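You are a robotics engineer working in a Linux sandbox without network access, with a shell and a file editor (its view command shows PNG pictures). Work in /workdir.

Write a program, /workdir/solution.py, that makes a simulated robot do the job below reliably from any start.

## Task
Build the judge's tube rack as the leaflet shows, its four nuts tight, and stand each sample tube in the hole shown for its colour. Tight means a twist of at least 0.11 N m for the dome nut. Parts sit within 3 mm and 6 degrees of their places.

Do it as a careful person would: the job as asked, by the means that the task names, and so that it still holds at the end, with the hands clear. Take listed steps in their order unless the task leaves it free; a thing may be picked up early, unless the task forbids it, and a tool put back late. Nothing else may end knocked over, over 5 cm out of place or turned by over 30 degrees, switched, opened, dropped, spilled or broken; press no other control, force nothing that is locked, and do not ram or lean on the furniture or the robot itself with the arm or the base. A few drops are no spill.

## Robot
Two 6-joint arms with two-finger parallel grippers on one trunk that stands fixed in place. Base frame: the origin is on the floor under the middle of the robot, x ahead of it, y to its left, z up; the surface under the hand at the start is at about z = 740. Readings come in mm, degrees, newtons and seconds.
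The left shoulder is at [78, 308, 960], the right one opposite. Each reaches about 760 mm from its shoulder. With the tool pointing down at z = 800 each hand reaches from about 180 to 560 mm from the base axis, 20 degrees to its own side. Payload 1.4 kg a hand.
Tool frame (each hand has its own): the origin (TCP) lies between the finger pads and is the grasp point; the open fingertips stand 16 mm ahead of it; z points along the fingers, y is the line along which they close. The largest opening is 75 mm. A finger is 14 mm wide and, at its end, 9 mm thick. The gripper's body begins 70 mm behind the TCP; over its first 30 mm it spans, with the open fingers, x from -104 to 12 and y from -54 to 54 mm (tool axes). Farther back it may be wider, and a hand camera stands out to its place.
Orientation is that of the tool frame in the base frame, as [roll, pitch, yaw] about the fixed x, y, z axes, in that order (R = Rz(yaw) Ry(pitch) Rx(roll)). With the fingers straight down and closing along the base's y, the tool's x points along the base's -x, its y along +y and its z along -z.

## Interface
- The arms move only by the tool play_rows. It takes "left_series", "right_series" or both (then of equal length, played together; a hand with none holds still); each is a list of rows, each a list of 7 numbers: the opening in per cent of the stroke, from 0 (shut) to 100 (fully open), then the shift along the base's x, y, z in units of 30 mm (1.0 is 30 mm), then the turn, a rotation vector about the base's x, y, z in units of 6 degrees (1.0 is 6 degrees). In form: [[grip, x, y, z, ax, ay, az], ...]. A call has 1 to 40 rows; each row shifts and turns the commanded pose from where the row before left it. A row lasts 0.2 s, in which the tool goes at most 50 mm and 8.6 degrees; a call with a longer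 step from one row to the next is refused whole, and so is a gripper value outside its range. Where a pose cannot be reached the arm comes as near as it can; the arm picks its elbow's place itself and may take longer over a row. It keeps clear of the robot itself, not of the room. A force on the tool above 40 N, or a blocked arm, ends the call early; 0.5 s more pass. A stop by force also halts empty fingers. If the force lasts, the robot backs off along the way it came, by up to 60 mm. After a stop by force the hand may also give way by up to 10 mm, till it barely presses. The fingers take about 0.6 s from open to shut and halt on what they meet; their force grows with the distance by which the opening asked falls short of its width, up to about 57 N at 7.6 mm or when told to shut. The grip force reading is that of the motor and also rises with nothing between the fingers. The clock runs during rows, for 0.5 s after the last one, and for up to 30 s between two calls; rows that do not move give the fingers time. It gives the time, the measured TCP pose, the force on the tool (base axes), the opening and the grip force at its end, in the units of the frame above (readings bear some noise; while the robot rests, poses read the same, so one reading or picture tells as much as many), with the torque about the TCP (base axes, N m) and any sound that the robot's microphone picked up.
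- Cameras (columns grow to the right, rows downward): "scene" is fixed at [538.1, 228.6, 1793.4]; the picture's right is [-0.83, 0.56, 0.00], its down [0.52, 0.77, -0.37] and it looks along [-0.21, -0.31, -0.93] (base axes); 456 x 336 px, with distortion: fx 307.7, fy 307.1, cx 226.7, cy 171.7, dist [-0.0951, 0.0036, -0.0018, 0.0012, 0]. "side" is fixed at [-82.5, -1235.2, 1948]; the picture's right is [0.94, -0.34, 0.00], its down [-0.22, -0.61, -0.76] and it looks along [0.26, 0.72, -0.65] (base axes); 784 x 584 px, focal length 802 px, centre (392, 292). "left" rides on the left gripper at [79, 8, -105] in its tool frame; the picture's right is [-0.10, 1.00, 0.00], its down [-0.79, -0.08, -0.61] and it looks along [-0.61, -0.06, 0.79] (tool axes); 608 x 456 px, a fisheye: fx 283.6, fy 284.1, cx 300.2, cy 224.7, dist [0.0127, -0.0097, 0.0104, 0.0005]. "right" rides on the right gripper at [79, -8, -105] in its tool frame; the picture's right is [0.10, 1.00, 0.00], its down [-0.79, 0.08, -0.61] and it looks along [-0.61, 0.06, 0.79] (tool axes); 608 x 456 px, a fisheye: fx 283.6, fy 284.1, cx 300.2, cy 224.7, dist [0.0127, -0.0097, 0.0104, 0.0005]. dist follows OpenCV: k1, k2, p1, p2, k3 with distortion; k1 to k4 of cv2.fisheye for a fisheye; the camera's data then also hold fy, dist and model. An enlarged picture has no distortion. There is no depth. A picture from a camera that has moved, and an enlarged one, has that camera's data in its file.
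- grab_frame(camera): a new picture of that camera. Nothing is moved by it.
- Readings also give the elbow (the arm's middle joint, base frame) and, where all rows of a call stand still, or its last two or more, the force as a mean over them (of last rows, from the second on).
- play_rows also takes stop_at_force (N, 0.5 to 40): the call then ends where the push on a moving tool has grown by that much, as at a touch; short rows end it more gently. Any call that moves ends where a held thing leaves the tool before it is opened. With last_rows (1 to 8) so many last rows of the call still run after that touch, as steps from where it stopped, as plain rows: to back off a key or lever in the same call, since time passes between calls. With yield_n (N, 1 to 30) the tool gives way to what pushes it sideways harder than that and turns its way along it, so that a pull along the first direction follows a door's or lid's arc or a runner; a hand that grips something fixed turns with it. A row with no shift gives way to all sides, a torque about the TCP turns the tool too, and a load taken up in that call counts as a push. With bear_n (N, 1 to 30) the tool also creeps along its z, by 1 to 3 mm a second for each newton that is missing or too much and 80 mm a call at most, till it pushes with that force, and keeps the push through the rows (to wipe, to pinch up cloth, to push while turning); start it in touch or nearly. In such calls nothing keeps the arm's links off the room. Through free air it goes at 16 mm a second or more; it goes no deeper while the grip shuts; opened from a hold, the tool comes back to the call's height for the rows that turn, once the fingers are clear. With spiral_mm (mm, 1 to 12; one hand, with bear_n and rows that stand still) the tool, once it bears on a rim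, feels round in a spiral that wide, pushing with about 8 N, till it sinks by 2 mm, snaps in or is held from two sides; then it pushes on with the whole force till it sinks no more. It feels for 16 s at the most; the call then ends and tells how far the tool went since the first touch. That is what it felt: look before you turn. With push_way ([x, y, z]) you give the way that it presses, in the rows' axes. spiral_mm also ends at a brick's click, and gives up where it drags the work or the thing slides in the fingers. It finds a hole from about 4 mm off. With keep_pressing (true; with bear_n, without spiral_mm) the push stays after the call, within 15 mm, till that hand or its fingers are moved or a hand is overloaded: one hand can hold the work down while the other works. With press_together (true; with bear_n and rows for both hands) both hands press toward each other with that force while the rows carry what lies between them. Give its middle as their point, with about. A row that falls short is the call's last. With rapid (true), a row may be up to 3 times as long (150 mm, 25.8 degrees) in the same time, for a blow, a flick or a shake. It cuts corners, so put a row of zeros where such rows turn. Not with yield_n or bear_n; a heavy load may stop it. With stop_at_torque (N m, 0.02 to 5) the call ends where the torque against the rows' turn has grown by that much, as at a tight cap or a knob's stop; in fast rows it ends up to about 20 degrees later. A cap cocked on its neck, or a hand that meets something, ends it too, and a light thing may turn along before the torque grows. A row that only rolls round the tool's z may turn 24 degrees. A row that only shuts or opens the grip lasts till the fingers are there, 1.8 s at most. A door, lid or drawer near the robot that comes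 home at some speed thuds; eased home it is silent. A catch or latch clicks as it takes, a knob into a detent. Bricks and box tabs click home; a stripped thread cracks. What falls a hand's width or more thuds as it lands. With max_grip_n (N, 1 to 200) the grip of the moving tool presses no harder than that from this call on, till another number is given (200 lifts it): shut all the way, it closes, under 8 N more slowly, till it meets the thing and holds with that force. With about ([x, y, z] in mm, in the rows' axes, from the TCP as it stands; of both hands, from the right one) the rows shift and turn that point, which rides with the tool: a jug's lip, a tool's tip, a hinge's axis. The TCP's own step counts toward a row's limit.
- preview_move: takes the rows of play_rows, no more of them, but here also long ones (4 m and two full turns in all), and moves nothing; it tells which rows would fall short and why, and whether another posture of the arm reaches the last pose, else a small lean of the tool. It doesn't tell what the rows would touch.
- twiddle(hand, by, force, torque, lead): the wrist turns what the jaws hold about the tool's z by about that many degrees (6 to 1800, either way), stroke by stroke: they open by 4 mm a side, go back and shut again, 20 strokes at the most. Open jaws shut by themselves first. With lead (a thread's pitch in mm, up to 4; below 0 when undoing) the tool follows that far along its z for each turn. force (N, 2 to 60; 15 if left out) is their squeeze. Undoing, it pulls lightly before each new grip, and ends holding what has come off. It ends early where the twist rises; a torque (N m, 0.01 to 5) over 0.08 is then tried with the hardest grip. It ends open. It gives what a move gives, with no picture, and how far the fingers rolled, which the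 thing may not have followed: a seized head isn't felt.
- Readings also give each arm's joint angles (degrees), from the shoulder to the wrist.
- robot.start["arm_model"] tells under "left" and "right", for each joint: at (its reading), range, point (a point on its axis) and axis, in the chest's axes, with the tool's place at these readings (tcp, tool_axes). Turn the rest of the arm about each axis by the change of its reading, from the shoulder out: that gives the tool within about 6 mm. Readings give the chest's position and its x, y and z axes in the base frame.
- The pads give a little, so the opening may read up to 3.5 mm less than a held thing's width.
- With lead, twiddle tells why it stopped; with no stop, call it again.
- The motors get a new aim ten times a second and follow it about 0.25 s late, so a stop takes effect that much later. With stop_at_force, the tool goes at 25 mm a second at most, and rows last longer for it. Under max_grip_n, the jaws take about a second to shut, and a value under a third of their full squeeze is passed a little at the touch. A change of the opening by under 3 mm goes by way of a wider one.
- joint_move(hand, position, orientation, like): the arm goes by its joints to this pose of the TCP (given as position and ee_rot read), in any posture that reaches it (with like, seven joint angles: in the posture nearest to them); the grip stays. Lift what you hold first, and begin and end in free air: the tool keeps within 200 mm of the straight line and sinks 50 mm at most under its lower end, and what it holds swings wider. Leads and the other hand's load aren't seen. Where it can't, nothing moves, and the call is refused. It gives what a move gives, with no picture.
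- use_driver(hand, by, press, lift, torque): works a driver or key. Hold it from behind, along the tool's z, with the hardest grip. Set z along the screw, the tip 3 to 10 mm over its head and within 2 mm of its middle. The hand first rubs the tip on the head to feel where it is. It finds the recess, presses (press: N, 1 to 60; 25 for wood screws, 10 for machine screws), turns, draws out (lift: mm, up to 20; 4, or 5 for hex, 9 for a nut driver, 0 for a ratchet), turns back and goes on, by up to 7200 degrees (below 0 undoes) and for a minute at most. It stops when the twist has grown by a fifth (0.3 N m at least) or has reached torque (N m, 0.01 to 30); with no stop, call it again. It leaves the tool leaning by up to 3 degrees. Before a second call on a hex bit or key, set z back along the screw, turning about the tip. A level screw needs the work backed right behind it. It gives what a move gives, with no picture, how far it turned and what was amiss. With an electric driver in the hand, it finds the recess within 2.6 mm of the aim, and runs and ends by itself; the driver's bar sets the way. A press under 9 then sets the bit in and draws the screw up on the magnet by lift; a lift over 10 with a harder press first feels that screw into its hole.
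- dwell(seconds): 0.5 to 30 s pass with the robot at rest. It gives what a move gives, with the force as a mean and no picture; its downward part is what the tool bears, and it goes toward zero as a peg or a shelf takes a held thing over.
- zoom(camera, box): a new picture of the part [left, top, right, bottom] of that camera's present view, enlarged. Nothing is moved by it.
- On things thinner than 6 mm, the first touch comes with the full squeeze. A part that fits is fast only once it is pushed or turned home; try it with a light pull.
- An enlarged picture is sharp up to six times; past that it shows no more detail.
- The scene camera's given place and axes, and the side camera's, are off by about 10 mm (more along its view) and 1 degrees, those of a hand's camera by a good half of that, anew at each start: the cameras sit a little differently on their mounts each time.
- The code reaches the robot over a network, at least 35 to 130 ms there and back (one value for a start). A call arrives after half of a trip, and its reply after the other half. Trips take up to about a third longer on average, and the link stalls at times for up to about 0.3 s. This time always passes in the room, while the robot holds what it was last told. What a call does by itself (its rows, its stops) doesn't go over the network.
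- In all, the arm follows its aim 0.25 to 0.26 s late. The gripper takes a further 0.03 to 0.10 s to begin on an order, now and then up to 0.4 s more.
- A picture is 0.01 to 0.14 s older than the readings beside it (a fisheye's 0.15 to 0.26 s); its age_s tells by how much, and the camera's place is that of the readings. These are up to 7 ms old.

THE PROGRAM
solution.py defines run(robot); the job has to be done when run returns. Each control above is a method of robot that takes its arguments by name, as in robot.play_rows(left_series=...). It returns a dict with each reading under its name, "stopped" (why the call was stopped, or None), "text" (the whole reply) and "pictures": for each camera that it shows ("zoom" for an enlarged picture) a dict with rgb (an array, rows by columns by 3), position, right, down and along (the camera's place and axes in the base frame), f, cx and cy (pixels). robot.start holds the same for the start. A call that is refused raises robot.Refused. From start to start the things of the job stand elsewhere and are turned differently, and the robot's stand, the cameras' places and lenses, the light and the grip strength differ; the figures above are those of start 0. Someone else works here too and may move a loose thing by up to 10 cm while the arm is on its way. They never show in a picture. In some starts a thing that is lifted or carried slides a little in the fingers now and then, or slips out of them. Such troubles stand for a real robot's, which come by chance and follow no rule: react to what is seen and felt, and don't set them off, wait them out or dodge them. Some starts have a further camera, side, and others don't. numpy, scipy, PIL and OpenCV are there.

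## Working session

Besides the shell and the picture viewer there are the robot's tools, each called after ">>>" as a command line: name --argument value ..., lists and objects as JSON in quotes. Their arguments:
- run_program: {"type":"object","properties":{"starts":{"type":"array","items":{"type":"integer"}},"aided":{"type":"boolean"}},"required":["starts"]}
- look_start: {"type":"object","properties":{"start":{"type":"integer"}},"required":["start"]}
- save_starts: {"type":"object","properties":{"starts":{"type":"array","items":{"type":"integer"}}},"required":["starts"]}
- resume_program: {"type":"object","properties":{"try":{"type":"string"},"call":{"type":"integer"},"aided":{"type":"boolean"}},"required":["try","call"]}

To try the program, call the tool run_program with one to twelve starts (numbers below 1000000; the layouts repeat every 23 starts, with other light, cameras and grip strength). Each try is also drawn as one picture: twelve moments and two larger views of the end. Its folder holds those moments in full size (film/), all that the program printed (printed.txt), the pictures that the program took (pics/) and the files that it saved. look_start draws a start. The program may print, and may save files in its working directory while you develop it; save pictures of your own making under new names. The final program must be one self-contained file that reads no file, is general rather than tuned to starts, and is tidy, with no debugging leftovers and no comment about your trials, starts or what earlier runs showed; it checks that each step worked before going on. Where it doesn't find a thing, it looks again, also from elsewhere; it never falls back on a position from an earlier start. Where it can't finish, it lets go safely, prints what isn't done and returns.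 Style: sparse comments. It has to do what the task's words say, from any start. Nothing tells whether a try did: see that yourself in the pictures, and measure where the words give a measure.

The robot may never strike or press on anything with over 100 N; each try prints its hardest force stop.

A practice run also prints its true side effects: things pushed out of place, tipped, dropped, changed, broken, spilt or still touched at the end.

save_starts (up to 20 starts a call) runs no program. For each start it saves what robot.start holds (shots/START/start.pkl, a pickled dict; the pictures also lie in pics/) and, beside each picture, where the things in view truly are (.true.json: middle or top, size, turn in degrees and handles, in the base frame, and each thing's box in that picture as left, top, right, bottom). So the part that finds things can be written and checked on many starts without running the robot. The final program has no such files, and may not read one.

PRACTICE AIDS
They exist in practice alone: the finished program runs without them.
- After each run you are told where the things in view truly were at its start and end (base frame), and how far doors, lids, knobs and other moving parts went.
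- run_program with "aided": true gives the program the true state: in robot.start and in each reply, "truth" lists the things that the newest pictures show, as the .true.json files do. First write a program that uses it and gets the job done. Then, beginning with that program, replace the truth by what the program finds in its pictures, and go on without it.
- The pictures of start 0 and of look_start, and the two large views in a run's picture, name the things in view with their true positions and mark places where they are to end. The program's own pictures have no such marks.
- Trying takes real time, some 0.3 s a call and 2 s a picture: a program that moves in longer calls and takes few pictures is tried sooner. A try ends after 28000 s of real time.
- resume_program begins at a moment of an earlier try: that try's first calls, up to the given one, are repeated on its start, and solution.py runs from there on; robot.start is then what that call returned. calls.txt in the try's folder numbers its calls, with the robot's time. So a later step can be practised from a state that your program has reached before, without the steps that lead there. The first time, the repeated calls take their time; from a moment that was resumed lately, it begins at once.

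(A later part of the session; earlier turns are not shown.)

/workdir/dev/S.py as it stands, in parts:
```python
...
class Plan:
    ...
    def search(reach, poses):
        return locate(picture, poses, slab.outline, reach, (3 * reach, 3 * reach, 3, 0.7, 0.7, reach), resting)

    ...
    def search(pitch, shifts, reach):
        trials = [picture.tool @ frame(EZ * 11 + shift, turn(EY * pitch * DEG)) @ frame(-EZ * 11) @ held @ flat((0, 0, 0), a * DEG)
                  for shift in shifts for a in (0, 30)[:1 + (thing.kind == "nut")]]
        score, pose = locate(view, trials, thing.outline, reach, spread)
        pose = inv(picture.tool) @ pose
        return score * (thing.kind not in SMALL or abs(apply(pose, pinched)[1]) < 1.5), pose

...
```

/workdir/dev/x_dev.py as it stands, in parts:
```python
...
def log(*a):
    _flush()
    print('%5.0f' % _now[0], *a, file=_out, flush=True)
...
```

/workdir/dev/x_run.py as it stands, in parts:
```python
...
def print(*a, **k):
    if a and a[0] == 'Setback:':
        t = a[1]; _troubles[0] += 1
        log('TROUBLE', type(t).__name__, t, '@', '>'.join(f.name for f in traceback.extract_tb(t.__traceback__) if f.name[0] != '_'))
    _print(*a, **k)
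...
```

```bash
cd /workdir && cat src/b_vision.py src/d_room.py && cat dev/x_common.py dev/x_dev.py dev/x_sp.py dev/lg.sh
```

```text
# ---------------------------------------------------------------- pictures

TINTS = {"red": (1, -2, 1), "yellow": (-1, 2, -1), "green": (-1, 1, 0), "blue": (-1, 0, 1), "cork": (1, 0, -1)}


def sample(image, uv):
    points = uv.reshape(-1, uv.shape[-2], 2).astype(np.float32)
    values = [cv2.remap(image, points[i:i + 30000], None, cv2.INTER_LINEAR, borderMode=cv2.BORDER_REPLICATE)
              for i in range(0, len(points), 30000)]
    return np.concatenate(values).reshape(uv.shape[:-1] + image.shape[2:])


def camera_pose(data):
    U, _, V = np.linalg.svd(np.c_[data["right"], data["down"], data["along"]])
    return frame(data["position"], U @ V)


class Picture:
    def __init__(self, data):
        self.rgb = data["rgb"]
        self.size = np.array(self.rgb.shape[1::-1])
        self.focal = np.array([data["f"], data.get("fy", data["f"])])
        self.centre = np.array([data["cx"], data["cy"]])
        self.lens = np.r_[data["dist"][::-1], 1] if data.get("model") == "fisheye" else None
        self.pose = camera_pose(data)
        self.cache = {}
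        self.free = np.zeros(self.rgb.shape[:2], np.uint8)
        self.free[3:-3, 3:-3] = 1
        if self.lens is not None:
            self.free &= cv2.circle(np.zeros_like(self.free), np.int32(self.centre), 300, 1, -1)

    @property
    def grey(self):
        if "grey" not in self.cache:
            self.cache["grey"] = self.rgb.mean(2, dtype=np.float32)
        return self.cache["grey"]

    def pixels(self, P):
        """Pixels of points given in the camera's axes."""
        if self.lens is None:
            return P[..., :2] / np.maximum(P[..., 2:], 1) * self.focal + self.centre
        r = np.maximum(np.hypot(P[..., 0], P[..., 1]), 1e-9)
        angle = np.arctan2(r, P[..., 2])
        return P[..., :2] * (angle * np.polyval(self.lens, angle ** 2) / r)[..., None] * self.focal + self.centre

    def project(self, P):
        return self.pixels(apply(inv(self.pose), P))

    def rays(self, uv):
        x = (np.asarray(uv, float) - self.centre) / self.focal
        if self.lens is None:
            local = unit(np.concatenate([x, np.ones_like(x[..., :1])], -1))
        else:
            r = angle = np.maximum(norm(x, axis=-1, keepdims=True), 1e-9)
            for _ in range(5):
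                angle = r / np.polyval(self.lens, angle ** 2)
            local = np.concatenate([x * np.sin(angle) / r, np.cos(angle)], -1)
        return local @ self.pose[:3, :3].T

    def at_height(self, uv, z):
        rays = self.rays(uv)
        return self.pose[:3, 3] + rays * (z - self.pose[2, 3]) / np.minimum(rays[..., 2:], -1e-3)

    def shows(self, uv):
        u = np.clip(np.round(uv), 0, self.size - 1).astype(int)
        return self.free[u[..., 1], u[..., 0]] > 0

    def scale(self, point):
        """Pixels to the millimetre at a point."""
        d = point - self.pose[:3, 3]
        return self.focal[0] / (norm(d) if self.lens is not None else max(d @ self.pose[:3, 2], 1))

    def hide(self, points):
        uv = np.clip(self.project(points), -5000, 5000)
        self.free = cv2.fillConvexPoly(self.free.copy(), cv2.convexHull(np.int32(np.round(uv))), 0)

    def in_colour(self, colour):
        """The same picture, dark where it has a colour."""
        twin = copy.copy(self)
        twin.cache = {"grey": np.float32(self.rgb) @ -np.float32(TINTS[colour])}
        return twin

    def slopes(self, blur):
        """Directions of the brightness gradient, shortened where it is weak."""
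        if self.cache.get("blur") != blur:
            soft = cv2.GaussianBlur(self.grey, (0, 0), blur)
            across, down = [cv2.Sobel(soft, cv2.CV_32F, i, 1 - i, scale=blur * 2.5 / 8) for i in (1, 0)]
            length = np.sqrt(across ** 2 + down ** 2 + 16)
            self.cache.update(blur=blur, slopes=np.int16(1000 * cv2.merge([across / length, down / length])))
        return self.cache["slopes"]


# ---------------------------------------------------------------- outlines
# An outline gives, for the camera's place in the thing's axes, one row for each point of a visible
# edge: the point, the edge's direction, the way outward, and +1 / -1 / 0 for brighter / darker /
# either on that side.

def edge(points, along, outward, sign=0):
    points = np.asarray(points, float).reshape(-1, 3)
    rows = np.empty((len(points), 10))
    rows[:, :3], rows[:, 3:6], rows[:, 6:9], rows[:, 9] = points, along, outward, sign
    return rows


def line_edge(a, b, outward, sign=0, spacing=3.0):
    a, b = np.array(a, float), np.array(b, float)
    n = max(2, round(norm(b - a) / spacing))
    return edge(a + np.outer((np.arange(n) + 0.5) / n, b - a), unit(b - a), outward, sign)


def circle_edge(centre, radius, count, sign=0):
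    a = (np.arange(count) + 0.5) * 2 * np.pi / count
    out = np.c_[np.cos(a), np.sin(a), 0 * a]
    return edge(centre + out * abs(radius), cross(EZ, out), out * np.sign(radius), sign)


def faces_camera(rows, camera):
    return np.sum((camera - rows[:, :3]) * rows[:, 6:9], 1) > 0


def rectangle_edge(x, y, z, sign, spacing=3.0):
    return np.vstack([line_edge((s * x, 1 - y, z), (s * x, y - 1, z), s * EX, sign, spacing) for s in (1, -1)]
                     + [line_edge((1 - x, s * y, z), (x - 1, s * y, z), s * EY, sign, spacing) for s in (1, -1)])


def side_edges(camera, centre, radius, low, high, sign=0, spacing=1.5):
    """The two sides of an upright cylinder."""
    d = (camera - centre) * (1, 1, 0)
    if norm(d) < 1.5 * radius:
        return np.zeros((0, 10))
    spread = np.arccos(radius / norm(d))
    outs = [turn(EZ * s * spread) @ unit(d) for s in (1, -1)]
    return np.vstack([line_edge(centre + radius * out + EZ * low, centre + radius * out + EZ * high, out, sign, spacing)
                      for out in outs])


def ball_edge(camera, centre, radius, count):
    view = unit(camera - centre)
    across = unit(cross(view, EZ + 1e-3 * EX))
    rows = circle_edge(np.zeros(3), radius, count)
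    rows[:, :9] = (rows[:, :9].reshape(-1, 3) @ [across, cross(view, across), view]).reshape(-1, 9)
    rows[:, :3] += centre
    return rows


RODS = grid((-63.0, 63.0), (-19.0, 19.0), (0.0,))
HOLES = grid((-32.0, 0.0, 32.0), (-14.5, 14.5), (0.0,))
PEGS = grid((-50.0, 0.0), (-75.0, -25.0, 25.0, 75.0), (0.0,))
BOARD_TOP, BASE_TOP, PLATE_TOP, ROD_TIP = TABLE + 8, TABLE + 11, TABLE + 18, 68.0
SLAB = rectangle_edge(74, 29, 0, 1)
HOLE_RIMS = np.vstack([circle_edge(centre, -9, 12, 1) for centre in HOLES])
FINGER = np.array([(8.47, 15.64, -35.65), (7.72, 6.88, -12.58), (6.69, 2.73, 16.08), (5.68, 0.22, 16.47),
                   (-6.44, -0.19, 14.01), (-36.08, 1.0, -21.25)])


def board_outline(camera):
    return rectangle_edge(75, 100, 0, 1, 5)


def cap_outline(camera):
    rows = [side_edges(camera, np.zeros(3), 8.5, 101.5, 110.5, 1)]
    for z, radius, end_shows in ((100.5, 8.5, camera[2] < 100.5), (112, 8.1, camera[2] > 112)):
        rim = circle_edge(EZ * z, radius, 28, 1)
        rows.append(rim[faces_camera(rim, camera) != end_shows])
    return np.vstack(rows)


def slab_outline(camera, thickness=4, rims=SLAB):
    rows = rims.copy()
    rows[faces_camera(rows, camera), 2] -= thickness
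    return rows


def plate_outline(camera):
    return slab_outline(camera, 4, np.vstack([SLAB, HOLE_RIMS[unit(camera - HOLE_RIMS[:, :3])[:, 2] > 0.4]]))


def glossy_plate_outline(camera):
    """From near by a plate may mirror the light, so that only its near sides are sure to be dark."""
    rows = plate_outline(camera)
    rows[len(SLAB):, 9] = 0
    rows[rows[:, 2] == 0, 9] = 0
    return rows


def label_outline(camera):
    rows = line_edge((-29, -29, -2), (29, -29, -2), EY, -1, 2)
    if camera[1] > -29:
        rows[:, 2] = 0
    return rows


def tip_outline(camera):
    shoulder = circle_edge(-1.25 * EZ, 2.45, 16)
    return np.vstack([side_edges(camera, np.zeros(3), 2.45, -7, -1.5, 0, 0.8), circle_edge(np.zeros(3), 1.25, 12),
                      shoulder[~faces_camera(shoulder, camera)]])


def spacer_outline(camera, length):
    rows = [side_edges(camera, np.zeros(3), 6, 1, length - 1, 0, length / 9)]
    for z, end_shows in ((0, camera[2] < -10), (length, camera[2] > length + 10)):
        rim = circle_edge(EZ * z, 5.6 if end_shows else 6, 24)
        rows += [rim, circle_edge(EZ * z, -3.8, 14)] if end_shows else [rim[faces_camera(rim, camera)]]
    return np.vstack(rows)


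def nut_outline(camera):
    corners = np.array([turn(EZ * a * DEG)[:, 0] for a in range(0, 360, 60)]) * 8.7
    outs = unit(corners + np.roll(corners, -1, 0))
    shows, rows = outs @ camera > 7.5, []
    for i, (a, b) in enumerate(zip(corners, np.roll(corners, -1, 0))):
        rows += [line_edge(a + EZ * z, b + EZ * z, outs[i], 0, 1.8)
                 for z, end_shows in ((0, camera[2] < 0), (10, camera[2] > 10)) if end_shows or shows[i]]
        if shows[i] or shows[i - 1]:
            rows.append(line_edge(a + EZ, a + EZ * 9, unit(a), 0, 2.5))
    rows, centre = np.vstack(rows), EZ * 10.5
    dome = ball_edge(camera, centre, 7, 30)
    dome = dome[dome[:, 2] > 10.5]
    if camera[2] > 10:
        rays, to_dome = unit(camera - rows[:, :3]), centre - rows[:, :3]
        return np.vstack([rows[(np.sum(to_dome * rays, 1) < 0) | (norm(cross(to_dome, rays), axis=1) > 7)], dome])
    crossings = dome[:, :3] + (camera - dome[:, :3]) * (dome[:, 2:3] - 10) / (dome[:, 2:3] - camera[2])
    bore = [circle_edge(np.zeros(3), 2.9, 14, 1)] if unit(camera)[2] < -0.15 else []
    return np.vstack([rows, dome[(crossings @ outs.T).max(1) > 7.5]] + bore)


def finger_outline(opening):
    rows = []
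    for s in (1, -1):
        corners = (FINGER + (0, opening / 2, 0)) * (1, s, 1)
        for a, b, outward, spacing in zip(corners, corners[1:], (EY * s, EY * s, EZ, -EY * s, -EY * s), (3, 3, 1.3, 3, 4)):
            rows.append(line_edge(a + 0.1 * (b - a), b + 0.1 * (a - b), outward, 1, spacing))
    return np.vstack(rows)


def moved_outline(outline, M):
    def moved(camera):
        rows = outline(apply(inv(M), camera)).copy()
        rows[:, :9] = (rows[:, :9].reshape(-1, 3) @ M[:3, :3].T).reshape(-1, 9)
        rows[:, :3] += M[:3, 3]
        return rows
    return moved


OUTLINES = {"board": board_outline, "slab": slab_outline, "plate": glossy_plate_outline, "nut": nut_outline,
            "short": lambda camera: spacer_outline(camera, 14), "long": lambda camera: spacer_outline(camera, 38),
            "tube": cap_outline}


# ---------------------------------------------------------------- fitting outlines to a picture

def lay_over(picture, pose, rows):
    """Pixels and outward pixel normals of an outline's points."""
    M = inv(picture.pose) @ pose
    uv, ahead, out = picture.pixels(apply(M, rows[:, :3] + 0.05 * np.array([0 * rows[:, :3], rows[:, 3:6], rows[:, 6:9]])))
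    normals = unit((ahead - uv)[:, ::-1] * (1, -1))
    return uv, normals * np.where(np.sum(normals * (out - uv), 1) < 0, -1, 1)[:, None]


def seen_from(picture, pose, outline):
    return outline(apply(inv(pose), picture.pose[:3, 3]))


def agreement(slopes, uv, normals, signs):
    g = sample(slopes, uv) * np.float32(0.001)
    across = np.sum(g * normals, -1)
    along = abs(g[..., 0] * normals[:, 1] - g[..., 1] * normals[:, 0])
    return np.where(signs == 0, abs(across), across * signs) - 0.7 * along


def support(picture, pose, outline, blur=1.0):
    """How well the picture's edges bear an outline out (1 at best), and the share of it that is in view."""
    rows = seen_from(picture, pose, outline)
    uv, normals = lay_over(picture, pose, rows)
    shown = picture.shows(uv)
    if shown.sum() < 8:
        return 0.0, 0.0
    near = uv + normals * np.array([-0.6, 0, 0.6])[:, None, None] * blur
    return agreement(picture.slopes(blur), near, normals, rows[:, 9]).max(0)[shown].mean(), shown.mean()


def slide(picture, poses, outline, reach, blur):
    """The best of some poses once shifted across the view by up to reach (mm), and its score."""
    best = (-1.0, poses[0])
    for pose in poses:
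        rows = seen_from(picture, pose, outline)
        rows = rows[::max(1, len(rows) // 90)]
        uv, normals = lay_over(picture, pose, rows)
        n = int(reach * picture.scale(pose[:3, 3]) / blur / 1.3) + 1
        shifts = grid(*[np.arange(-n, n + 1) * blur * 1.3] * 2)
        moved = uv + shifts[:, None]
        scores = np.mean(agreement(picture.slopes(blur), moved, normals, rows[:, 9]) * picture.shows(moved), 1)
        if scores.max() > best[0]:
            middle = apply(pose, rows[:, :3].mean(0))
            ray = picture.rays(picture.project(middle) + shifts[scores.argmax()])
            best = (scores.max(), shifted(pose, picture.pose[:3, 3] + ray * norm(middle - picture.pose[:3, 3]) - middle))
    return best[1], best[0]


def find_edges(picture, uv, normals, signs, window):
    s = np.arange(-window - 1.5, window + 1.51, 0.5)
    line = uv[:, None] + normals[:, None] * s[:, None]
    sideways = normals[:, None, ::-1] * (1, -1)
    profile = sum(sample(picture.grey, line + sideways * k) for k in (-1, 0, 1)) / 3
    rise = profile[:, 3:] - profile[:, :-3]
    rise = np.where(signs[:, None] == 0, abs(rise), rise * signs[:, None])
    s = (s[3:] + s[:-3]) / 2
    left, here, right = rise[:, :-2], rise[:, 1:-1], rise[:, 2:]
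    peaks = np.where((here >= left) & (here > right), np.sqrt(np.maximum(here, 0)), 0) * np.exp(-(s[1:-1] / window) ** 2)
    pick = (np.arange(len(uv)), peaks.argmax(1))
    left, here, right = left[pick], here[pick], right[pick]
    offset = s[1:-1][pick[1]] + 0.25 * (left - right) / np.minimum(left - 2 * here + right, -1e-6)
    strength = np.where(peaks[pick] > 0, here ** 2 / (here ** 2 + 25), 0)
    return np.where(strength > 0, offset, 0), strength * picture.shows(uv)


def fit(picture, pose, outline, spread, window, expected=None):
    """Draws an outline onto the picture's edges.

    spread tells how far each of the pose's six freedoms (own axes) may stray from the expected pose.
    Returns the pose and what the picture alone tells about these freedoms, as an information matrix.
    """
    expected = pose if expected is None else expected
    prior = 1 / np.maximum(np.array(spread, float) * (1, 1, 1, DEG, DEG, DEG), 1e-5) ** 2
    least = 1.6 if picture.lens is not None else 2.2
    information = np.zeros((6, 6))
    for window in np.geomspace(max(window, least), least, 5):
        rows = seen_from(picture, pose, outline)
        uv, normals = lay_over(picture, pose, rows)
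        offsets, strength = find_edges(picture, uv, normals, rows[:, 9], window)
        P = rows[:, :3]
        nudged = picture.pixels(apply(inv(picture.pose) @ pose, P + 0.05 * np.eye(3)[:, None]))
        gradient = np.sum((nudged - uv) * normals, -1).T / 0.05
        J = np.hstack([gradient, cross(P, gradient)])
        strayed, x = unstep(inv(expected) @ pose), np.zeros(6)
        for width in (window, window / 2, window / 3, window / 3):
            weights = strength / (1 + ((offsets - J @ x) / width) ** 2) ** 2 / (0.45 * window) ** 2
            information = J.T @ (J * weights[:, None])
            x = np.linalg.solve(information + np.diag(prior), J.T @ (weights * offsets) - prior * strayed)
        pose = pose @ step(x)
    return pose, information


def locate(picture, poses, outline, reach, spread, expected=None):
    """Fits an outline from the best of some poses that may be off by up to reach. Returns its support and pose."""
    blur = max(1.2, round(0.35 * picture.scale(poses[0][:3, 3]), 1), reach * picture.scale(poses[0][:3, 3]) / 30)
    pose = slide(picture, poses, outline, reach, blur)[0]
    pose = fit(picture, pose, outline, spread, 2.5 * blur, expected)[0]
    score, share = support(picture, pose, outline, 1.0 if picture.lens is not None else 1.5)
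    return score * min(1, share / 0.25), pose


# ---------------------------------------------------------------- room to move

def box_points(low, high, spacing):
    points = grid(*[np.linspace(a, b, int((b - a) / spacing) + 2) for a, b in zip(low, high)])
    return points[np.any((points == low) | (points == high), 1)]


def finger_points():
    rows = []
    for z in np.r_[16:0:-2, 0:-20:-4, -20:-70:-5]:
        back = np.interp(z, (-56, -15, 0, 16), (-104, -58, -44, -6.5))
        front = np.interp(z, (-70, -36, 16), (12, 8.5, 7))
        thick = np.interp(z, (-62, 16), (29, 6))
        rows.append(box_points((back, 0, z), (front, thick, z), 3.5 if z > -20 else 7))
    return np.unique(np.vstack(rows), axis=0)


FINGER_POINTS = finger_points()
CAMERA_POINTS = apply(frame((90.5, 8, -127), turn(-EY * 37.75 * DEG)),
                      np.vstack([box_points((-11, -9, -11), (11, 9, 11), 5), box_points((-4, -7, 11), (10, 7, 22), 5)]))
BODY_POINTS = np.vstack([box_points((-104, -54, -100), (12, 54, -70), 9), box_points((-80, -38, -170), (-8, 38, -100), 14),
                         box_points((-10, -8, -140), (80, 14, -120), 8), CAMERA_POINTS])
WRIST_POINTS = box_points((-100, -36, -30), (40, 36, 110), 18)
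FOREARM_POINTS = box_points((-95, -42, 0), (-20, 42, 280), 22)


def hand_points(opening):
    finger = FINGER_POINTS + (0, opening / 2, 0)
    return np.vstack([finger, finger * (1, -1, 1)])


def arm_points(hand, q, opening, load=None, tool=None):
    """Points on the fingers, and on the rest of hand and forearm with what the hand holds."""
    frames = hand.model.frames(q, np.zeros((4, 6)))
    tool = frames[6] if tool is None else tool
    rest = [apply(tool, BODY_POINTS * (1, hand.side, 1)), apply(frames[3], WRIST_POINTS), apply(frames[2], FOREARM_POINTS)]
    if load is not None:
        rest.append(apply(tool, load))
    return apply(tool, hand_points(opening)), np.vstack(rest)


class Relief:
    """How high things stand over each spot of the table."""
    CELL, CORNER, SHAPE = 2.0, np.array([-120.0, -800.0]), (800, 600)

    def __init__(self):
        self.z = np.full(self.SHAPE, TABLE, np.float32)
        self.widened = {}
        self.block(grid((-100, 158), (-440, 440)), 900)

    def cells(self, points):
        return (np.asarray(points)[..., :2] - self.CORNER) / self.CELL

    def block(self, points, top):
        cover = np.zeros(self.SHAPE, np.uint8)
        cv2.fillConvexPoly(cover, cv2.convexHull(np.int32(np.round(self.cells(points) * 16))), 1, shift=4)
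        np.maximum(self.z, np.float32(top), out=self.z, where=cover > 0)

    def post(self, centre, radius, top):
        self.block(circle_edge(np.r_[centre[:2], 0], radius, 16), top)

    def height(self, points, margin=0):
        if margin not in self.widened:
            n = 2 * round(margin / self.CELL) + 1
            self.widened[margin] = cv2.dilate(self.z, cv2.getStructuringElement(cv2.MORPH_ELLIPSE, (n, n)))
        i = np.clip(np.round(self.cells(points)), 0, np.array(self.SHAPE[::-1]) - 1).astype(int)
        return self.widened[margin][i[..., 1], i[..., 0]]

    def room(self, points):
        """How far points are from all that stands on the table."""
        if "room" not in self.widened:
            self.widened["room"] = cv2.distanceTransform(np.uint8(self.z <= TABLE), cv2.DIST_L2, 5) * self.CELL
        return self.height(points, "room")

    def headroom(self, points, margin):
        return np.min(points[:, 2] - self.height(points, margin))


MARGINS = (14, 6, 2, 0)


def clearance(hand, q, relief, opening, load=None, tool=None, close=False):
    """The widest of the margins that the arm keeps to all around it, or -1. At close work they count sideways only."""
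    fingers, rest = arm_points(hand, q, opening, load, tool)
    if q[2] > 130 * DEG:
        local = apply(inv(chain(hand.root, q)[1]), rest[:len(BODY_POINTS)])
        if np.hypot(local[:, 0], local[:, 1]).min() < 58:
            return -1
    for margin in MARGINS:
        above = 0.8 * margin * (margin > 6 and not close)
        if relief.headroom(fingers, margin) > above and relief.headroom(rest, margin + 4 * (margin < 6)) > 3 - 2 * close + above:
            return margin
    return -1


def ways(hand, goal, relief, opening, load=None):
    """Yields lists of waypoints that lead clear to the goal's joint angles, the simplest first."""
    start, known = hand.q, {}
    ends = [(hand.as_read(q)[:3, 3], min(2, clearance(hand, q, relief, opening, load))) for q in (start, goal)]

    def free(a, b):
        key = (a.tobytes(), b.tobytes())
        if key not in known:
            count = int(abs(b - a) @ (500, 500, 400, 250, 200, 120) / 22) + 2
            known[key] = all(roomy(a + (b - a) * t) for t in sorted(np.linspace(0, 1, count), key=lambda t: abs(t - 0.5)))
        return known[key]

    def roomy(q):
        tip = hand.as_read(q)[:3, 3]
        needed = min([MARGINS[0]] + [margin for place, margin in ends if norm(tip - place) < 45])
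        return joint_room(q) > 0 and clearance(hand, q, relief, opening, load) >= needed

    def lifted(q, angle):
        return q - np.array([0, 1, -0.3, 0, 0, 0]) * angle * DEG

    lifts = sorted(itertools.product((0, 6, 12, 20, 32), repeat=2), key=lambda pair: sum(pair) + max(pair))
    tucked = np.array([0, -5, 105, 60, 0, 0]) * DEG
    for detour in (0, 1, 2):
        for first, last in lifts:
            a, b = lifted(start, first), lifted(goal, last)
            middle = [[], [(a + b) / 4 + np.r_[(a + b)[0] / 4, tucked[1:] / 2]],
                      [np.r_[a[0], tucked[1:]], np.r_[b[0], tucked[1:]]]][detour]
            path = [start, a] + middle + [b, goal]
            if all(free(p, q) for p, q in zip(path, path[1:])):
                yield path[1:]


def travel(hand, M, relief, load=None, pace=45.0):
    """Takes the hand through free air to a true pose. Returns why the arm stopped, if it did."""
    for path in itertools.islice(ways(hand, hand.joints(M), relief, max(hand.grip, hand.opening), load), 6):
        poses = hand.route(path, pace)
        if hand.can_play(poses):
            stopped = hand.play(poses, 2)
            if load is None and apart(hand.aim, hand.reading)[0] > 6:
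                hand.aim = hand.reading
            return stopped
    raise Trouble("there is no clear way")
import pickle, time
np.set_printoptions(precision=2, suppress=True, linewidth=160)
def truths(r, name):
    t = r['truth']; out = {}
    for v in (t.values() if isinstance(t, dict) else [t]):
        for o in (v['things'] if isinstance(v, dict) else v):
            if name in o['name']: out[tuple(o['centre'])] = o
    return list(out.values())
def save_state(name, hands, **more):
    pickle.dump(dict(hands=[{k: v for k, v in h.__dict__.items() if k not in ('robot', 'model')} | {'scaled': h.model.scaled} for h in hands], **more), open(name, 'wb'))
def load_state(name, robot):
    d = pickle.load(open(name, 'rb')); hands = [Hand(robot, n) for n in ('left', 'right')]
    for h, s in zip(hands, d['hands']):
        s = dict(s); h.model.set(s.pop('scaled')); h.__dict__.update(s)
    return hands, d
def slim(p):
    return dict(rgb=p.rgb, focal=p.focal, centre=p.centre, lens=p.lens, pose=p.pose, q=p.q, causes=p.causes, hand=p.hand.name, opening=p.opening, tool=p.tool)
def fat(d, hands=None):
    data = dict(rgb=d['rgb'], f=d['focal'][0], fy=d['focal'][1], cx=d['centre'][0], cy=d['centre'][1], position=d['pose'][:3, 3], right=d['pose'][:3, 0], down=d['pose'][:3, 1], along=d['pose'][:3, 2])
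    if d['lens'] is not None: data.update(model='fisheye', dist=d['lens'][:4][::-1])
    p = Picture(data); p.q, p.causes, p.opening, p.tool = d['q'], d['causes'], d['opening'], d['tool']
    if hands:
        p.hand = hands[d['hand'] == 'right']; p.tool = p.hand.model.frames(p.q, p.causes)[6]; p.pose = p.tool @ p.hand.model.mount
    return p
def draw(p, items, scale=1):
    im = cv2.resize(p.rgb[:, :, ::-1], None, fx=scale, fy=scale, interpolation=cv2.INTER_CUBIC)
    for pose, outline in items:
        rows = seen_from(p, pose, outline)
        if not len(rows): continue
        uv, _ = lay_over(p, pose, rows)
        for u, ok in zip(uv, p.shows(uv)):
            cv2.circle(im, np.int32(np.clip((u + .5) * scale - .5, -999, 9999) * 16), 12, (0, 0, 255) if ok else (255, 200, 0), -1, cv2.LINE_AA, 4)
    return im
LOG = []
def note(tag, p):
    LOG.append(slim(p) | dict(tag=tag)); pickle.dump(LOG, open('log.pkl', 'wb')); return p
def say(tag, h):
    r = h.reply; n = h.name
    print(tag, 't%.0f' % r['time'], h.tool[:3, 3].round(1), 'F', h.force, 'M', r[n + '_moment'], 'op', h.opening, r[n + '_grip_force'], r['stopped'] or '')
def refit(h, pose, outline, tag='fit', spread=(8, 8, 3, .7, .7, 3), window=5):
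    h.play([], 1); f = mask_hand(note(tag, h.look()))
    new, info = fit(f, pose, outline, spread, window)
    print(tag, unstep(inv(pose) @ new) / (1, 1, 1, DEG, DEG, DEG), np.round(support(f, new, outline), 2)); return new, f
def basic_relief(st):
    r = Relief()
    for k, M in st['marks']:
        r.block(apply(M, SLAB[:, :3]), M[2, 3])
        if k == 'base':
            for c in RODS: r.post(apply(M, c), 3, 819)
    r.block(grid((270, 410), (-265, -100)), 860); r.block(grid((730, 1000), (-60, 390)), 1050)
    return r
import sys, types, os, traceback
_mod = sys.modules.setdefault(__name__, types.ModuleType(__name__))
_out = open('log.txt', 'a'); _n = [0]; _now = [0.0]
def log(*a):
    _flush()
    print('%5.0f' % _now[0], *a, file=_out, flush=True)
def _who(k=2):
    f = sys._getframe(k); names = []
    while f and len(names) < 2:
        if not f.f_code.co_name.startswith(('_', '<', 'locate')): names.append(f.f_code.co_name)
        f = f.f_back
    return '.'.join(names[::-1])
_locate = locate; _fits = []
def locate(picture, poses, outline, reach, spread, expected=None):
    score, pose = _locate(picture, poses, outline, reach, spread, expected)
    key = (_who(), getattr(picture, 'number', -1))
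    if _fits and _fits[0][0] != key: _flush()
    _fits.append((key, score, pose, poses[0] if expected is None else expected, picture, outline))
    if len(_fits) == 1: _fits.append(None)
    best = max((f for f in _fits if f), key=lambda f: f[1])
    if best[2] is pose: _fits[1] = None; _drawn[0] = draw(picture, [(pose, outline)])
    return score, pose
_drawn = [None]
def _flush():
    if not _fits: return
    all_ = [f for f in _fits if f]; key, score, pose, ref, picture, outline = max(all_, key=lambda f: f[1]); _fits.clear(); _n[0] += 1
    log(' fit%03d' % _n[0], key[0], 'pic%d' % key[1], '%.2f' % score, (unstep(inv(ref) @ pose) / (1, 1, 1, DEG, DEG, DEG)).round(1), ' '.join('%.0f' % (100 * f[1]) for f in all_[:16]) if len(all_) > 1 else '')
    os.makedirs('fits', exist_ok=True); cv2.imwrite('fits/%03d.jpg' % _n[0], _drawn[0])
_picture = Hand.picture
def _pic(self, data):
    p = _picture(self, data); os.makedirs('shots', exist_ok=True); p.number = len(os.listdir('shots'))
    pickle.dump(slim(p) | dict(rgb=cv2.imencode('.png', p.rgb)[1]), open('shots/%d.pkl' % p.number, 'wb')); return p
Hand.picture = _pic
_read = Hand.read
def _rd(self, reply):
    _read(self, reply); _now[0] = reply['time']
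    if hasattr(self, 'aim'):
        log('  ', self.name[0], _who(3), self.tool[:3, 3].round(1), 'lag', (self.reading[:3, 3] - getattr(self, '_goal', self.aim)[:3, 3]).round(1), 'F', self.force.round(0), 'M', *reply[self.name + '_moment'], 'yaw %.0f' % (yaw_of(self.tool) / DEG), 'op', self.opening, (reply['stopped'] or '')[:70])
Hand.read = _rd
_rows = Hand.rows
def _rw(self, poses):
    self._goal = poses[-1]; return _rows(self, poses)
Hand.rows = _rw
class _P(pickle.Pickler):
    def persistent_id(self, o):
        if o is _robot[0]: return 'robot'
        if isinstance(o, type) and o.__module__ == __name__: return 'class ' + o.__name__
class _U(pickle.Unpickler):
    def persistent_load(self, k): return _robot[0] if k == 'robot' else globals()[k[6:]]
_robot = [None]
def checkpoint(job, name):
    job.calibration.sightings = []
    for h in job.hands:
        h.reply = {k: v for k, v in h.reply.items() if k != 'pictures'}
        if h.lens is not None: h.lens.rgb = None; h.lens.cache = {}
    _P(open(f'{name}.pkl', 'wb')).dump(job); log('CHECKPOINT', name, 'time', _now[0], 'cpu %.0f' % time.process_time())
def restore(robot, path):
    _robot[0] = robot; return _U(open(path, 'rb')).load()
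def from_survey(robot, cls, n):
    _robot[0] = robot; job = cls(robot); hands, _ = load_state(f'/workdir/runs/019_start{n}/state.pkl', robot)
    for h, g in zip(job.hands, hands): h.__dict__.update({k: v for k, v in g.__dict__.items() if k in ('slack', 'grip', 'reading', 'q', 'aim', 'opening')}); h.parked = True
    pics = [fat(d, job.hands) for d in pickle.load(open(f'/workdir/runs/019_start{n}/log.pkl', 'rb'))]
    for h in job.hands: h.lens = copy.copy(next(p for p in pics if p.hand is h))
    job.surveys = 1; job.take_in(pics); return job
START = int(os.getcwd().split('start')[-1].split('_')[0]) if 'start' in os.getcwd() else 0
LIMIT = 20
_plain = _advance
def _advance(self):
    sc = self.scene
    if self.stale or not all(h.grounded for h in self.hands) or (sc.lacking(*SMALL) > 0 and sc.leads):
        return _plain(self)
    for t in sc.loose + [sc.rack]: t.settle()
    odd = [t for t in sc.loose if t.kind in SMALL and (t.lying or spans(self.hands, t.middle).min() > 660 or not t.examined and t.score < 0.8)]
    for t in odd:
        picks = pickings(self.hands, t, sc.relief(t))
        if not t.examined and spans(self.hands, t.middle).min() < 660:
            self.examine(self.view(t.middle), t); log('LOOKED', t.kind, t.lying, t.place.round()); return True
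        plan = plan_detour(sc, self.hands, t, picks, Goal(sc, t, frame(RODS[0]), True)) if picks else plan_drag(sc, self.hands, [t])
        if plan.hand: self.move(plan); return True
        log('NOPLAN', t.kind, t.place.round())
    return False
# lg.sh RUN START [from to] [pattern]: events of a log
awk -v a=${3:-0} -v b=${4:-99999} '$1>=a && $1<=b' /workdir/runs/$1_start$2/log.txt | grep -E "${5:-PLAN|TROUBLE|SURVEY|TEXT|CRASH|Error}" | sed -E 's/ +/ /g; s/\[ /[/g; s/\. / /g; s/\.\]/]/g; s/-0 /0 /g' | cut -c1-${W:-150}
```

```bash
cd /workdir && grep -n "def facing" -A8 src/a_geom.py; for s in 131 134 117 120; do echo == $s; W=170 bash dev/lg.sh 041 $s 0 9999 "PLAN (long|plate)|TROUBLE|PECK (long|plate)|AIM (long|plate)" | head -60; done
```

```text
85:def facing(heading, lean=0.0, roll=0.0):
86-    """Tool axes for fingers that point down and lean toward a heading, away from their camera."""
87-    return turn(EZ * heading) @ turn(EY * (np.pi - lean)) @ turn(EZ * roll)
88-
89-
90-def best_of(options):
91-    return max(options, key=lambda option: option[0])
92-
93-
== 131
 201 TROUBLE Lost a base slipped out of the fingers @ work>advance>move>set_down>go>carry
 299 TROUBLE Lost the base or the leaflet is not to be seen @ work>advance>look_over
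 823 PLAN plate [584 91 758] right lean 52 cost 6.6 -> rack [0 0 18] drop 0
 830 PLAN plate [585 85 757] left lean 35 cost 8.4 -> [430 0 744] drop 4
 874 PLAN plate [676 78 758] left lean 52 cost 12.2 -> [610 -150 744] drop 4
 908 PLAN plate [608 -151 746] right lean 30 cost 2.3 -> rack [0 0 18] drop 0
 948 AIM plate lacking -4.1 slid 1.3 along 1.0 rayz -0.45 [0 0 0]
 953 PECK plate -7.7 aside 1.2
 963 PLAN long [412 62 740] right lean 12 cost 0.1 -> rack [63 -19 18] drop 0
 992 AIM long lacking -1.9 slid 1.5 along -1.3 rayz -0.77 [1.2 0 -1.5]
 998 PECK long -7.7 aside 0.7
 1004 PLAN long [330 182 740] right lean 25 cost 0.3 -> rack [-63 -19 18] drop 0
 1033 AIM long lacking -4.6 slid 0.5 along -0.2 rayz -0.64 [3.6 -1.3 -3.2]
 1040 PECK long -1.8 aside 8.5
 1047 PECK long -0.9 aside 4.2
 1053 PECK long -8.8 aside 3.2
 1063 TROUBLE Lost a long is not in its place @ work>advance>confirm
 1222 PLAN long [398 128 740] right lean 25 cost 0.3 -> rack [-63 -19 18] drop 0
 1253 AIM long lacking -3.6 slid 1.2 along -0.8 rayz -0.64 [3.1 -0.5 -2.6]
 1259 PECK long -6.4 aside 4.0
 1265 PLAN long [602 311 740] left lean 25 cost 3.7 -> [355 105 740] drop 0
 1299 PLAN long [355 104 740] right lean 12 cost 0.9 -> rack [63 19 18] drop 0
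 1334 AIM long lacking -2.9 slid 2.1 along 1.0 rayz -0.78 [0.9 1.6 -2.3]
 1341 PECK long -7.4 aside 0.5
 1374 TROUBLE Lost no long is to be had @ work>advance>add>search_for
 1552 TROUBLE Lost no long is to be had @ work>advance>add>search_for
 1734 TROUBLE Lost no long is to be had @ work>advance>add>search_for
 1911 TROUBLE Lost no long is to be had @ work>advance>add>search_for
== 134
 384 PLAN plate [561 2 758] left lean 30 cost 1.5 -> rack [0 0 18] drop 0
 416 AIM plate lacking 1.9 slid 3.0 along 0.5 rayz -0.37 [0 0 0]
 423 PECK plate -2.0 aside 2.0
 428 PECK plate -0.8 aside 3.9
 435 PECK plate -7.6 aside 1.5
 446 PLAN long [381 116 740] right lean 25 cost 0.6 -> rack [-63 -19 18] drop 0
 483 AIM long lacking -0.4 slid 0.4 along 0.5 rayz -0.63 [0.3 0.1 -0.3]
 489 PECK long -4.5 aside 9.9
 495 PECK long -5.8 aside 0.5
 506 PLAN long [382 -168 769] right lean 0 cost 0.3 -> rack [-63 -19 18] drop 0
 513 PLAN long [432 162 740] right lean 28 cost 3.5 -> rack [-63 -19 18] drop 0
 550 AIM long lacking 0.0 slid 0.2 along 0.0 rayz -0.99 [0 0 0]
 557 PECK long -7.2 aside 0.7
 572 PLAN long [411 504 740] left lean 12 cost 0.5 -> rack [63 -19 18] drop 0
 604 AIM long lacking -0.9 slid 0.2 along 0.9 rayz -0.78 [0.5 -0.3 -0.7]
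 611 PECK long -6.9 aside 0.8
 618 PLAN long [593 290 740] left lean 25 cost 0.6 -> rack [-63 19 18] drop 0
 645 AIM long lacking -2.8 slid 0.1 along 0.4 rayz -0.65 [1.1 -2.1 -2 ]
 652 PECK long -7.3 aside 1.5
 724 TROUBLE Lost no long is to be had @ work>advance>add>search_for
 898 TROUBLE Lost no long is to be had @ work>advance>add>search_for
 1072 TROUBLE Lost no long is to be had @ work>advance>add>search_for
 1218 TROUBLE Lost no long is to be had @ work>advance>add>search_for
 1392 TROUBLE Lost no long is to be had @ work>advance>add>search_for
 1526 TROUBLE Lost no long is to be had @ work>advance>add>search_for
 1689 TROUBLE Lost no long is to be had @ work>advance>add>search_for
== 117
 94 TROUBLE Lost the base or the leaflet is not to be seen @ work>advance>look_over
 192 TROUBLE Lost the base or the leaflet is not to be seen @ work>advance>look_over
 467 TROUBLE Lost a small part is not where it was @ work>advance>add>move>pick>reach_for>examine>examine_part
 792 PLAN plate [559 -12 758] right lean 30 cost 1.5 -> rack [0 0 18] drop 0
 834 AIM plate lacking -5.6 slid 1.3 along -0.1 rayz -0.46 [0 0 0]
 840 PECK plate -4.4 aside 1.9
 846 PECK plate -4.5 aside 1.4
 853 PECK plate -4.5 aside 1.6
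 859 PECK plate -4.8 aside 1.7
 866 PECK plate -6.5 aside 0.3
 900 TROUBLE Lost a plate is not in its place @ work>advance>confirm
 1001 PLAN plate [647 -30 758] right lean 45 cost 3.6 -> rack [0 0 18] drop 0
 1061 AIM plate lacking -1.2 slid 1.0 along -0.1 rayz -0.18 [0 0 0]
 1067 PECK plate -0.4 aside 3.6
 1072 PECK plate -0.6 aside 2.3
 1078 PECK plate -1.7 aside 0.6
 1085 PECK plate -0.6 aside 3.3
 1092 PECK plate 0.3 aside 7.0
 1105 AIM plate lacking 0.4 slid 2.8 along -1.3 rayz -0.18 [0 0 0]
 1111 PECK plate 1.2 aside 7.3
 1117 PECK plate 0.9 aside 7.5
 1124 PECK plate 1.3 aside 5.7
 1131 PECK plate 1.3 aside 5.1
 1137 PECK plate 0.5 aside 8.0
 1149 AIM plate lacking -0.7 slid 0.5 along 0.3 rayz -0.15 [0 0 0]
 1155 PECK plate 1.4 aside 4.9
 1162 PECK plate 1.1 aside 2.8
 1170 PECK plate 6.2 aside 10.5
 1176 PECK plate -1.9 aside 2.9
 1183 PECK plate -2.6 aside 3.2
 1185 TROUBLE Trouble the plate does not go in @ work>advance>add>move>thread_on>seek
 1202 PLAN plate [645 -31 758] right lean 52 cost 3.6 -> rack [0 0 18] drop 0
 1217 TROUBLE Trouble the fingers met something on their way down @ work>advance>add>move>pick>reach_for
 1219 PLAN plate [645 -33 759] left lean 45 cost 4.4 -> rack [0 0 18] drop 0
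 1234 PLAN plate [656 -28 759] left lean 52 cost 3.5 -> rack [0 0 18] drop 0
 1262 AIM plate lacking -1.2 slid 3.3 along -2.5 rayz -0.08 [0 0 0]
 1268 PECK plate 0.3 aside 9.3
 1275 PECK plate -0.0 aside 9.5
 1281 PECK plate 0.4 aside 9.2
 1288 PECK plate 0.3 aside 7.5
 1294 PECK plate 0.2 aside 11.6
 1306 AIM plate lacking 3.1 slid 1.6 along -1.5 rayz -0.04 [0 0 0]
 1312 PECK plate 4.5 aside 10.8
 1319 PECK plate 3.2 aside 11.1
 1326 PECK plate 3.9 aside 11.5
 1334 PECK plate 4.4 aside 10.4
 1341 PECK plate 4.0 aside 10.7
 1354 AIM plate lacking 0.9 slid 1.2 along 0.5 rayz -0.03 [0 0 0]
 1360 PECK plate 3.2 aside 9.6
 1366 PECK plate 1.4 aside 5.9
 1373 PECK plate 8.6 aside 14.4
 1380 PECK plate 2.1 aside 5.2
 1388 PECK plate 7.0 aside 11.8
 1389 TROUBLE Trouble the plate does not go in @ work>advance>add>move>thread_on>seek
 1406 PLAN plate [658 -33 762] left lean 52 cost 3.2 -> rack [0 0 18] drop 0
 1410 PLAN plate [653 -30 759] left lean 52 cost 4.5 -> rack [0 0 18] drop 0
 1441 AIM plate lacking 0.4 slid 1.2 along -1.1 rayz -0.09 [0 0 0]
 1447 PECK plate 1.2 aside 8.2
 1453 PECK plate 1.2 aside 6.1
 1460 PECK plate 2.2 aside 8.6
== 120
 384 PLAN plate [570 -196 758] right lean 15 cost 1.4 -> rack [0 0 18] drop 0
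 424 AIM plate lacking 2.9 slid 1.2 along -0.6 rayz -0.66 [0 0 0]
 430 PECK plate 0.5 aside 1.0
 437 PECK plate 1.4 aside 1.1
 443 PECK plate 0.2 aside 0.6
 451 PECK plate 1.5 aside 1.9
 458 PECK plate 1.2 aside 1.0
 472 AIM plate lacking -2.4 slid 1.1 along -0.9 rayz -0.64 [0 0 0]
 478 PECK plate -3.2 aside 0.1
 485 PECK plate -2.7 aside 0.7
 492 PECK plate -2.9 aside 0.8
 497 PECK plate -3.4 aside 0.8
 504 PECK plate -3.0 aside 0.9
 518 AIM plate lacking 3.1 slid 1.1 along -0.9 rayz -0.63 [0 0 0]
 523 PECK plate 0.5 aside 1.2
 530 PECK plate 0.7 aside 0.4
 537 PECK plate 1.4 aside 0.5
 543 PECK plate 1.3 aside 1.5
 551 PECK plate 0.7 aside 0.6
 552 TROUBLE Trouble the plate does not go in @ work>advance>add>move>thread_on>seek
 571 PLAN plate [567 -195 756] right lean 30 cost 1.1 -> rack [0 0 18] drop 0
 604 AIM plate lacking 5.2 slid 2.7 along 0.3 rayz -0.45 [0 0 0]
 610 PECK plate 0.5 aside 2.4
 617 PECK plate -5.0 aside 2.5
 623 PECK plate 1.2 aside 3.9
 629 PECK plate 1.4 aside 1.3
 635 PECK plate 1.0 aside 2.1
 650 AIM plate lacking 1.6 slid 2.8 along 0.3 rayz -0.43 [0 0 0]
 656 PECK plate -7.1 aside 0.3
 666 PLAN long [328 78 740] right lean 0 cost 0.0 -> rack [63 19 18] drop 0
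 693 AIM long lacking -0.2 slid 0.5 along -0.3 rayz -0.89 [0.1 0.1 -0.2]
 700 PECK long -7.9 aside 0.3
 706 PLAN long [518 -42 740] right lean 25 cost 0.6 -> rack [63 -19 18] drop 0
 731 AIM long lacking -1.9 slid 0.6 along 0.1 rayz -0.67 [1.3 0.9 -1.4]
 737 PECK long -8.3 aside 0.5
 743 PLAN long [525 176 748] left lean 12 cost 0.6 -> rack [-63 19 18] drop 0
 773 AIM long lacking -0.3 slid 1.5 along 0.3 rayz -0.77 [0.2 0.1 -0.2]
 780 PECK long -6.7 aside 0.6
 786 PLAN long [711 36 740] left lean 54 cost 4.7 -> [355 30 740] drop 0
 818 PLAN long [357 30 740] left lean 0 cost 0.1 -> rack [-63 -19 18] drop 0
 844 AIM long lacking 3.2 slid 0.8 along -2.1 rayz -0.86 [0.1 1.6 2.6]
 851 PECK long -7.7 aside 0.8
 857 PLAN plate [656 -228 758] right lean 35 cost 4.4 -> rack [0 0 60] drop 0
 893 AIM plate lacking -0.6 slid 1.2 along -0.5 rayz -0.34 [0 0 0]
 899 PECK plate -6.6 aside 1.3
 1258 TROUBLE Trouble a nut is not seen on its rod @ work>advance>screw_down
 1835 TROUBLE Lost a nut cannot be brought to its place @ work>advance>add>move
```

```bash
cd /workdir && cat > dev/t_stat.py <<'E'
import glob,re,collections,sys
rows=collections.defaultdict(list)
for f in sorted(glob.glob('/workdir/runs/*/log.txt')):
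    run=f.split('/')[-2]
    if int(run[:3])<int(sys.argv[1]): continue
    cur=None
    for l in open(f):
        m=re.search(r'PLAN (\w+) .* lean (\d+) .*rack',l)
        if m: cur=[run,[]]; rows[m.group(1),int(m.group(2))].append(cur)
        elif 'PLAN' in l: cur=None
        m=re.search(r'PECK \w+ (\S+) aside (\S+)',l)
        if m and cur: cur[1].append((float(m.group(1)),float(m.group(2))))
for k in sorted(rows):
    r=[c for c in rows[k] if c[1]]
    if r: print(k,'n',len(r),'pecks',dict(sorted(collections.Counter(len(c[1]) for c in r).items())),'big aside',sum(any(a>4.5 for h,a in c[1]) for c in r))
E
python3 dev/t_stat.py 35
```

```text
('long', 0) n 37 pecks {1: 27, 2: 5, 3: 4, 5: 1} big aside 0
('long', 12) n 16 pecks {1: 13, 2: 1, 3: 2} big aside 0
('long', 15) n 1 pecks {1: 1} big aside 0
('long', 25) n 25 pecks {1: 21, 2: 2, 3: 2} big aside 3
('long', 28) n 1 pecks {1: 1} big aside 0
('long', 35) n 2 pecks {1: 1, 3: 1} big aside 0
('long', 36) n 1 pecks {3: 1} big aside 0
('nut', 0) n 24 pecks {2: 17, 3: 4, 4: 2, 6: 1} big aside 1
('nut', 12) n 18 pecks {2: 9, 3: 7, 5: 1, 9: 1} big aside 0
('nut', 15) n 1 pecks {4: 1} big aside 0
('nut', 25) n 16 pecks {2: 6, 3: 7, 11: 1, 12: 2} big aside 2
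('nut', 36) n 6 pecks {2: 3, 3: 2, 6: 1} big aside 5
('plate', 0) n 2 pecks {1: 1, 3: 1} big aside 0
('plate', 15) n 5 pecks {1: 4, 15: 1} big aside 0
('plate', 30) n 14 pecks {1: 8, 3: 1, 4: 1, 5: 1, 6: 2, 7: 1} big aside 1
('plate', 35) n 6 pecks {1: 5, 2: 1} big aside 1
('plate', 45) n 12 pecks {1: 11, 15: 1} big aside 1
('plate', 52) n 8 pecks {3: 2, 11: 1, 15: 5} big aside 8
('short', 0) n 44 pecks {1: 38, 2: 1, 3: 5} big aside 0
('short', 12) n 18 pecks {1: 12, 2: 4, 3: 1, 6: 1} big aside 0
('short', 15) n 10 pecks {1: 4, 2: 1, 3: 5} big aside 0
('short', 25) n 11 pecks {1: 6, 2: 1, 3: 1, 4: 2, 6: 1} big aside 0
('short', 35) n 2 pecks {1: 2} big aside 0
('short', 36) n 6 pecks {1: 5, 2: 1} big aside 0
('short', 42) n 3 pecks {1: 2, 3: 1} big aside 0
('short', 50) n 1 pecks {2: 1} big aside 0
('tube', 0) n 14 pecks {1: 14} big aside 0
('tube', 12) n 31 pecks {1: 29, 3: 2} big aside 1
('tube', 25) n 9 pecks {1: 9} big aside 0
('tube', 36) n 3 pecks {1: 3} big aside 0
```

```bash
cd /workdir && grep -E "PLAN plate.*lean 52.*rack" runs/0[34]*/log.txt | cut -c1-120 | sed -E 's/ +/ /g' | head -20; grep -E "PLAN nut.*lean 36.*rack" runs/0[34]*/log.txt | cut -c1-120 | sed -E 's/ +/ /g' | head; W=170 bash dev/lg.sh 041 120 1180 1900 "PLAN|TROUBLE|PECK" | head -40
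```

```text
runs/032_start50/log.txt: 671 PLAN plate [707. -64. 758.] right lean 52 cost 4.5 -> rack [ 0. 0. 60.] drop 0
runs/032_start50/log.txt: 686 PLAN plate [705. -67. 757.] right lean 52 cost 3.6 -> rack [ 0. 0. 60.] drop 0
runs/035_start75/log.txt: 510 PLAN plate [664. -70. 758.] right lean 52 cost 3.7 -> rack [ 0. 0. 18.] drop 0
runs/035_start82/log.txt: 795 PLAN plate [658. -30. 755.] left lean 52 cost 3.9 -> rack [ 0. 0. 60.] drop 0
runs/037_start101/log.txt: 630 PLAN plate [678. 9. 758.] right lean 52 cost 4.5 -> rack [ 0. 0. 60.] drop 0
runs/041_start117/log.txt: 1202 PLAN plate [645. -31. 758.] right lean 52 cost 3.6 -> rack [ 0. 0. 18.] drop 0
runs/041_start117/log.txt: 1234 PLAN plate [656. -28. 759.] left lean 52 cost 3.5 -> rack [ 0. 0. 18.] drop 0
runs/041_start117/log.txt: 1406 PLAN plate [658. -33. 762.] left lean 52 cost 3.2 -> rack [ 0. 0. 18.] drop 0
runs/041_start117/log.txt: 1410 PLAN plate [653. -30. 759.] left lean 52 cost 4.5 -> rack [ 0. 0. 18.] drop 0
runs/041_start117/log.txt: 1581 PLAN plate [652. -26. 759.] right lean 52 cost 3.6 -> rack [ 0. 0. 18.] drop 0
runs/041_start117/log.txt: 1676 PLAN plate [650. -32. 758.] right lean 52 cost 4.9 -> rack [ 0. 0. 18.] drop 0
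runs/041_start117/log.txt: 1724 PLAN plate [652. -26. 758.] right lean 52 cost 4.3 -> rack [ 0. 0. 18.] drop 0
runs/041_start117/log.txt: 1903 PLAN plate [652. -23. 759.] right lean 52 cost 4.3 -> rack [ 0. 0. 18.] drop 0
runs/041_start117/log.txt: 2069 PLAN plate [651. -20. 759.] left lean 52 cost 5.5 -> rack [ 0. 0. 18.] drop 0
runs/041_start119/log.txt: 1624 PLAN plate [707. -71. 758.] right lean 52 cost 4.2 -> rack [ 0. 0. 60.] drop 0
runs/041_start127/log.txt: 1557 PLAN plate [ 743. -145. 758.] right lean 52 cost 5.1 -> rack [ 0. 0. 60.] drop 0
runs/041_start131/log.txt: 823 PLAN plate [584. 91. 758.] right lean 52 cost 6.6 -> rack [ 0. 0. 18.] drop 0
runs/030_start26/log.txt: 1150 PLAN nut [653. 376. 740.] left lean 36 cost 1.0 -> rack [ 63. -19. 60.] drop 0
runs/032_start50/log.txt: 1367 PLAN nut [404. 207. 740.] right lean 36 cost 2.0 -> rack [-63. 19. 60.] drop 0
runs/035_start83/log.txt: 1289 PLAN nut [634. 89. 740.] left lean 36 cost 2.2 -> rack [ 63. -19. 60.] drop 0
runs/035_start91/log.txt: 1188 PLAN nut [650. 180. 740.] left lean 36 cost 1.9 -> rack [-63. -19. 60.] drop 0
runs/037_start101/log.txt: 1471 PLAN nut [660. 334. 740.] left lean 36 cost 2.4 -> rack [-63. -19. 60.] drop 0
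runs/037_start107/log.txt: 1011 PLAN nut [656. 286. 740.] left lean 36 cost 1.8 -> rack [-63. 19. 60.] drop 0
runs/037_start112/log.txt: 1214 PLAN nut [650. 207. 740.] left lean 36 cost 1.9 -> rack [-63. 19. 60.] drop 0
runs/037_start112/log.txt: 1453 PLAN nut [637. 432. 740.] left lean 36 cost 2.0 -> rack [63. 19. 60.] drop 0
runs/037_start114/log.txt: 1770 PLAN nut [648. 180. 740.] left lean 36 cost 1.9 -> rack [ 63. -19. 60.] drop 0
runs/037_start99/log.txt: 961 PLAN nut [595. -24. 740.] right lean 36 cost 2.2 -> rack [-63. -19. 60.] drop 0
 1182 PLAN nut [599 84 740] left lean 25 cost 1.4 -> rack [-63 19 60] drop 0
 1222 PECK nut -0.9 aside 1.8
 1228 PECK nut -1.2 aside 0.6
 1235 PECK nut -3.4 aside 0.4
 1258 TROUBLE Trouble a nut is not seen on its rod @ work>advance>screw_down
 1463 PLAN nut [662 78 740] left lean 46 cost 4.0 -> [355 30 740] drop 0
 1502 PLAN nut [355 27 740] right lean 0 cost 0.4 -> rack [63 -19 60] drop 0
 1546 PECK nut 1.4 aside 0.6
 1553 PECK nut 0.9 aside 0.4
 1558 PECK nut -1.2 aside 0.4
 1751 PLAN nut lying [403 210 748] left lean 35 cost 7.4 -> [355 45 740] drop 2
 1795 PLAN nut lying [367 47 748] left lean 35 cost 5.5 -> [355 45 740] drop 2
 1806 PLAN nut lying [355 44 748] left lean 70 cost 5.8 -> [355 45 740] drop 2
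 1816 PLAN nut lying [367 47 748] left lean 35 cost 5.5 -> [355 45 740] drop 2
 1825 PLAN nut lying [355 44 748] left lean 70 cost 5.8 -> [355 45 740] drop 2
 1835 PLAN nut lying [367 47 748] left lean 35 cost 5.5 -> [355 45 740] drop 2
 1835 TROUBLE Lost a nut cannot be brought to its place @ work>advance>add>move
```

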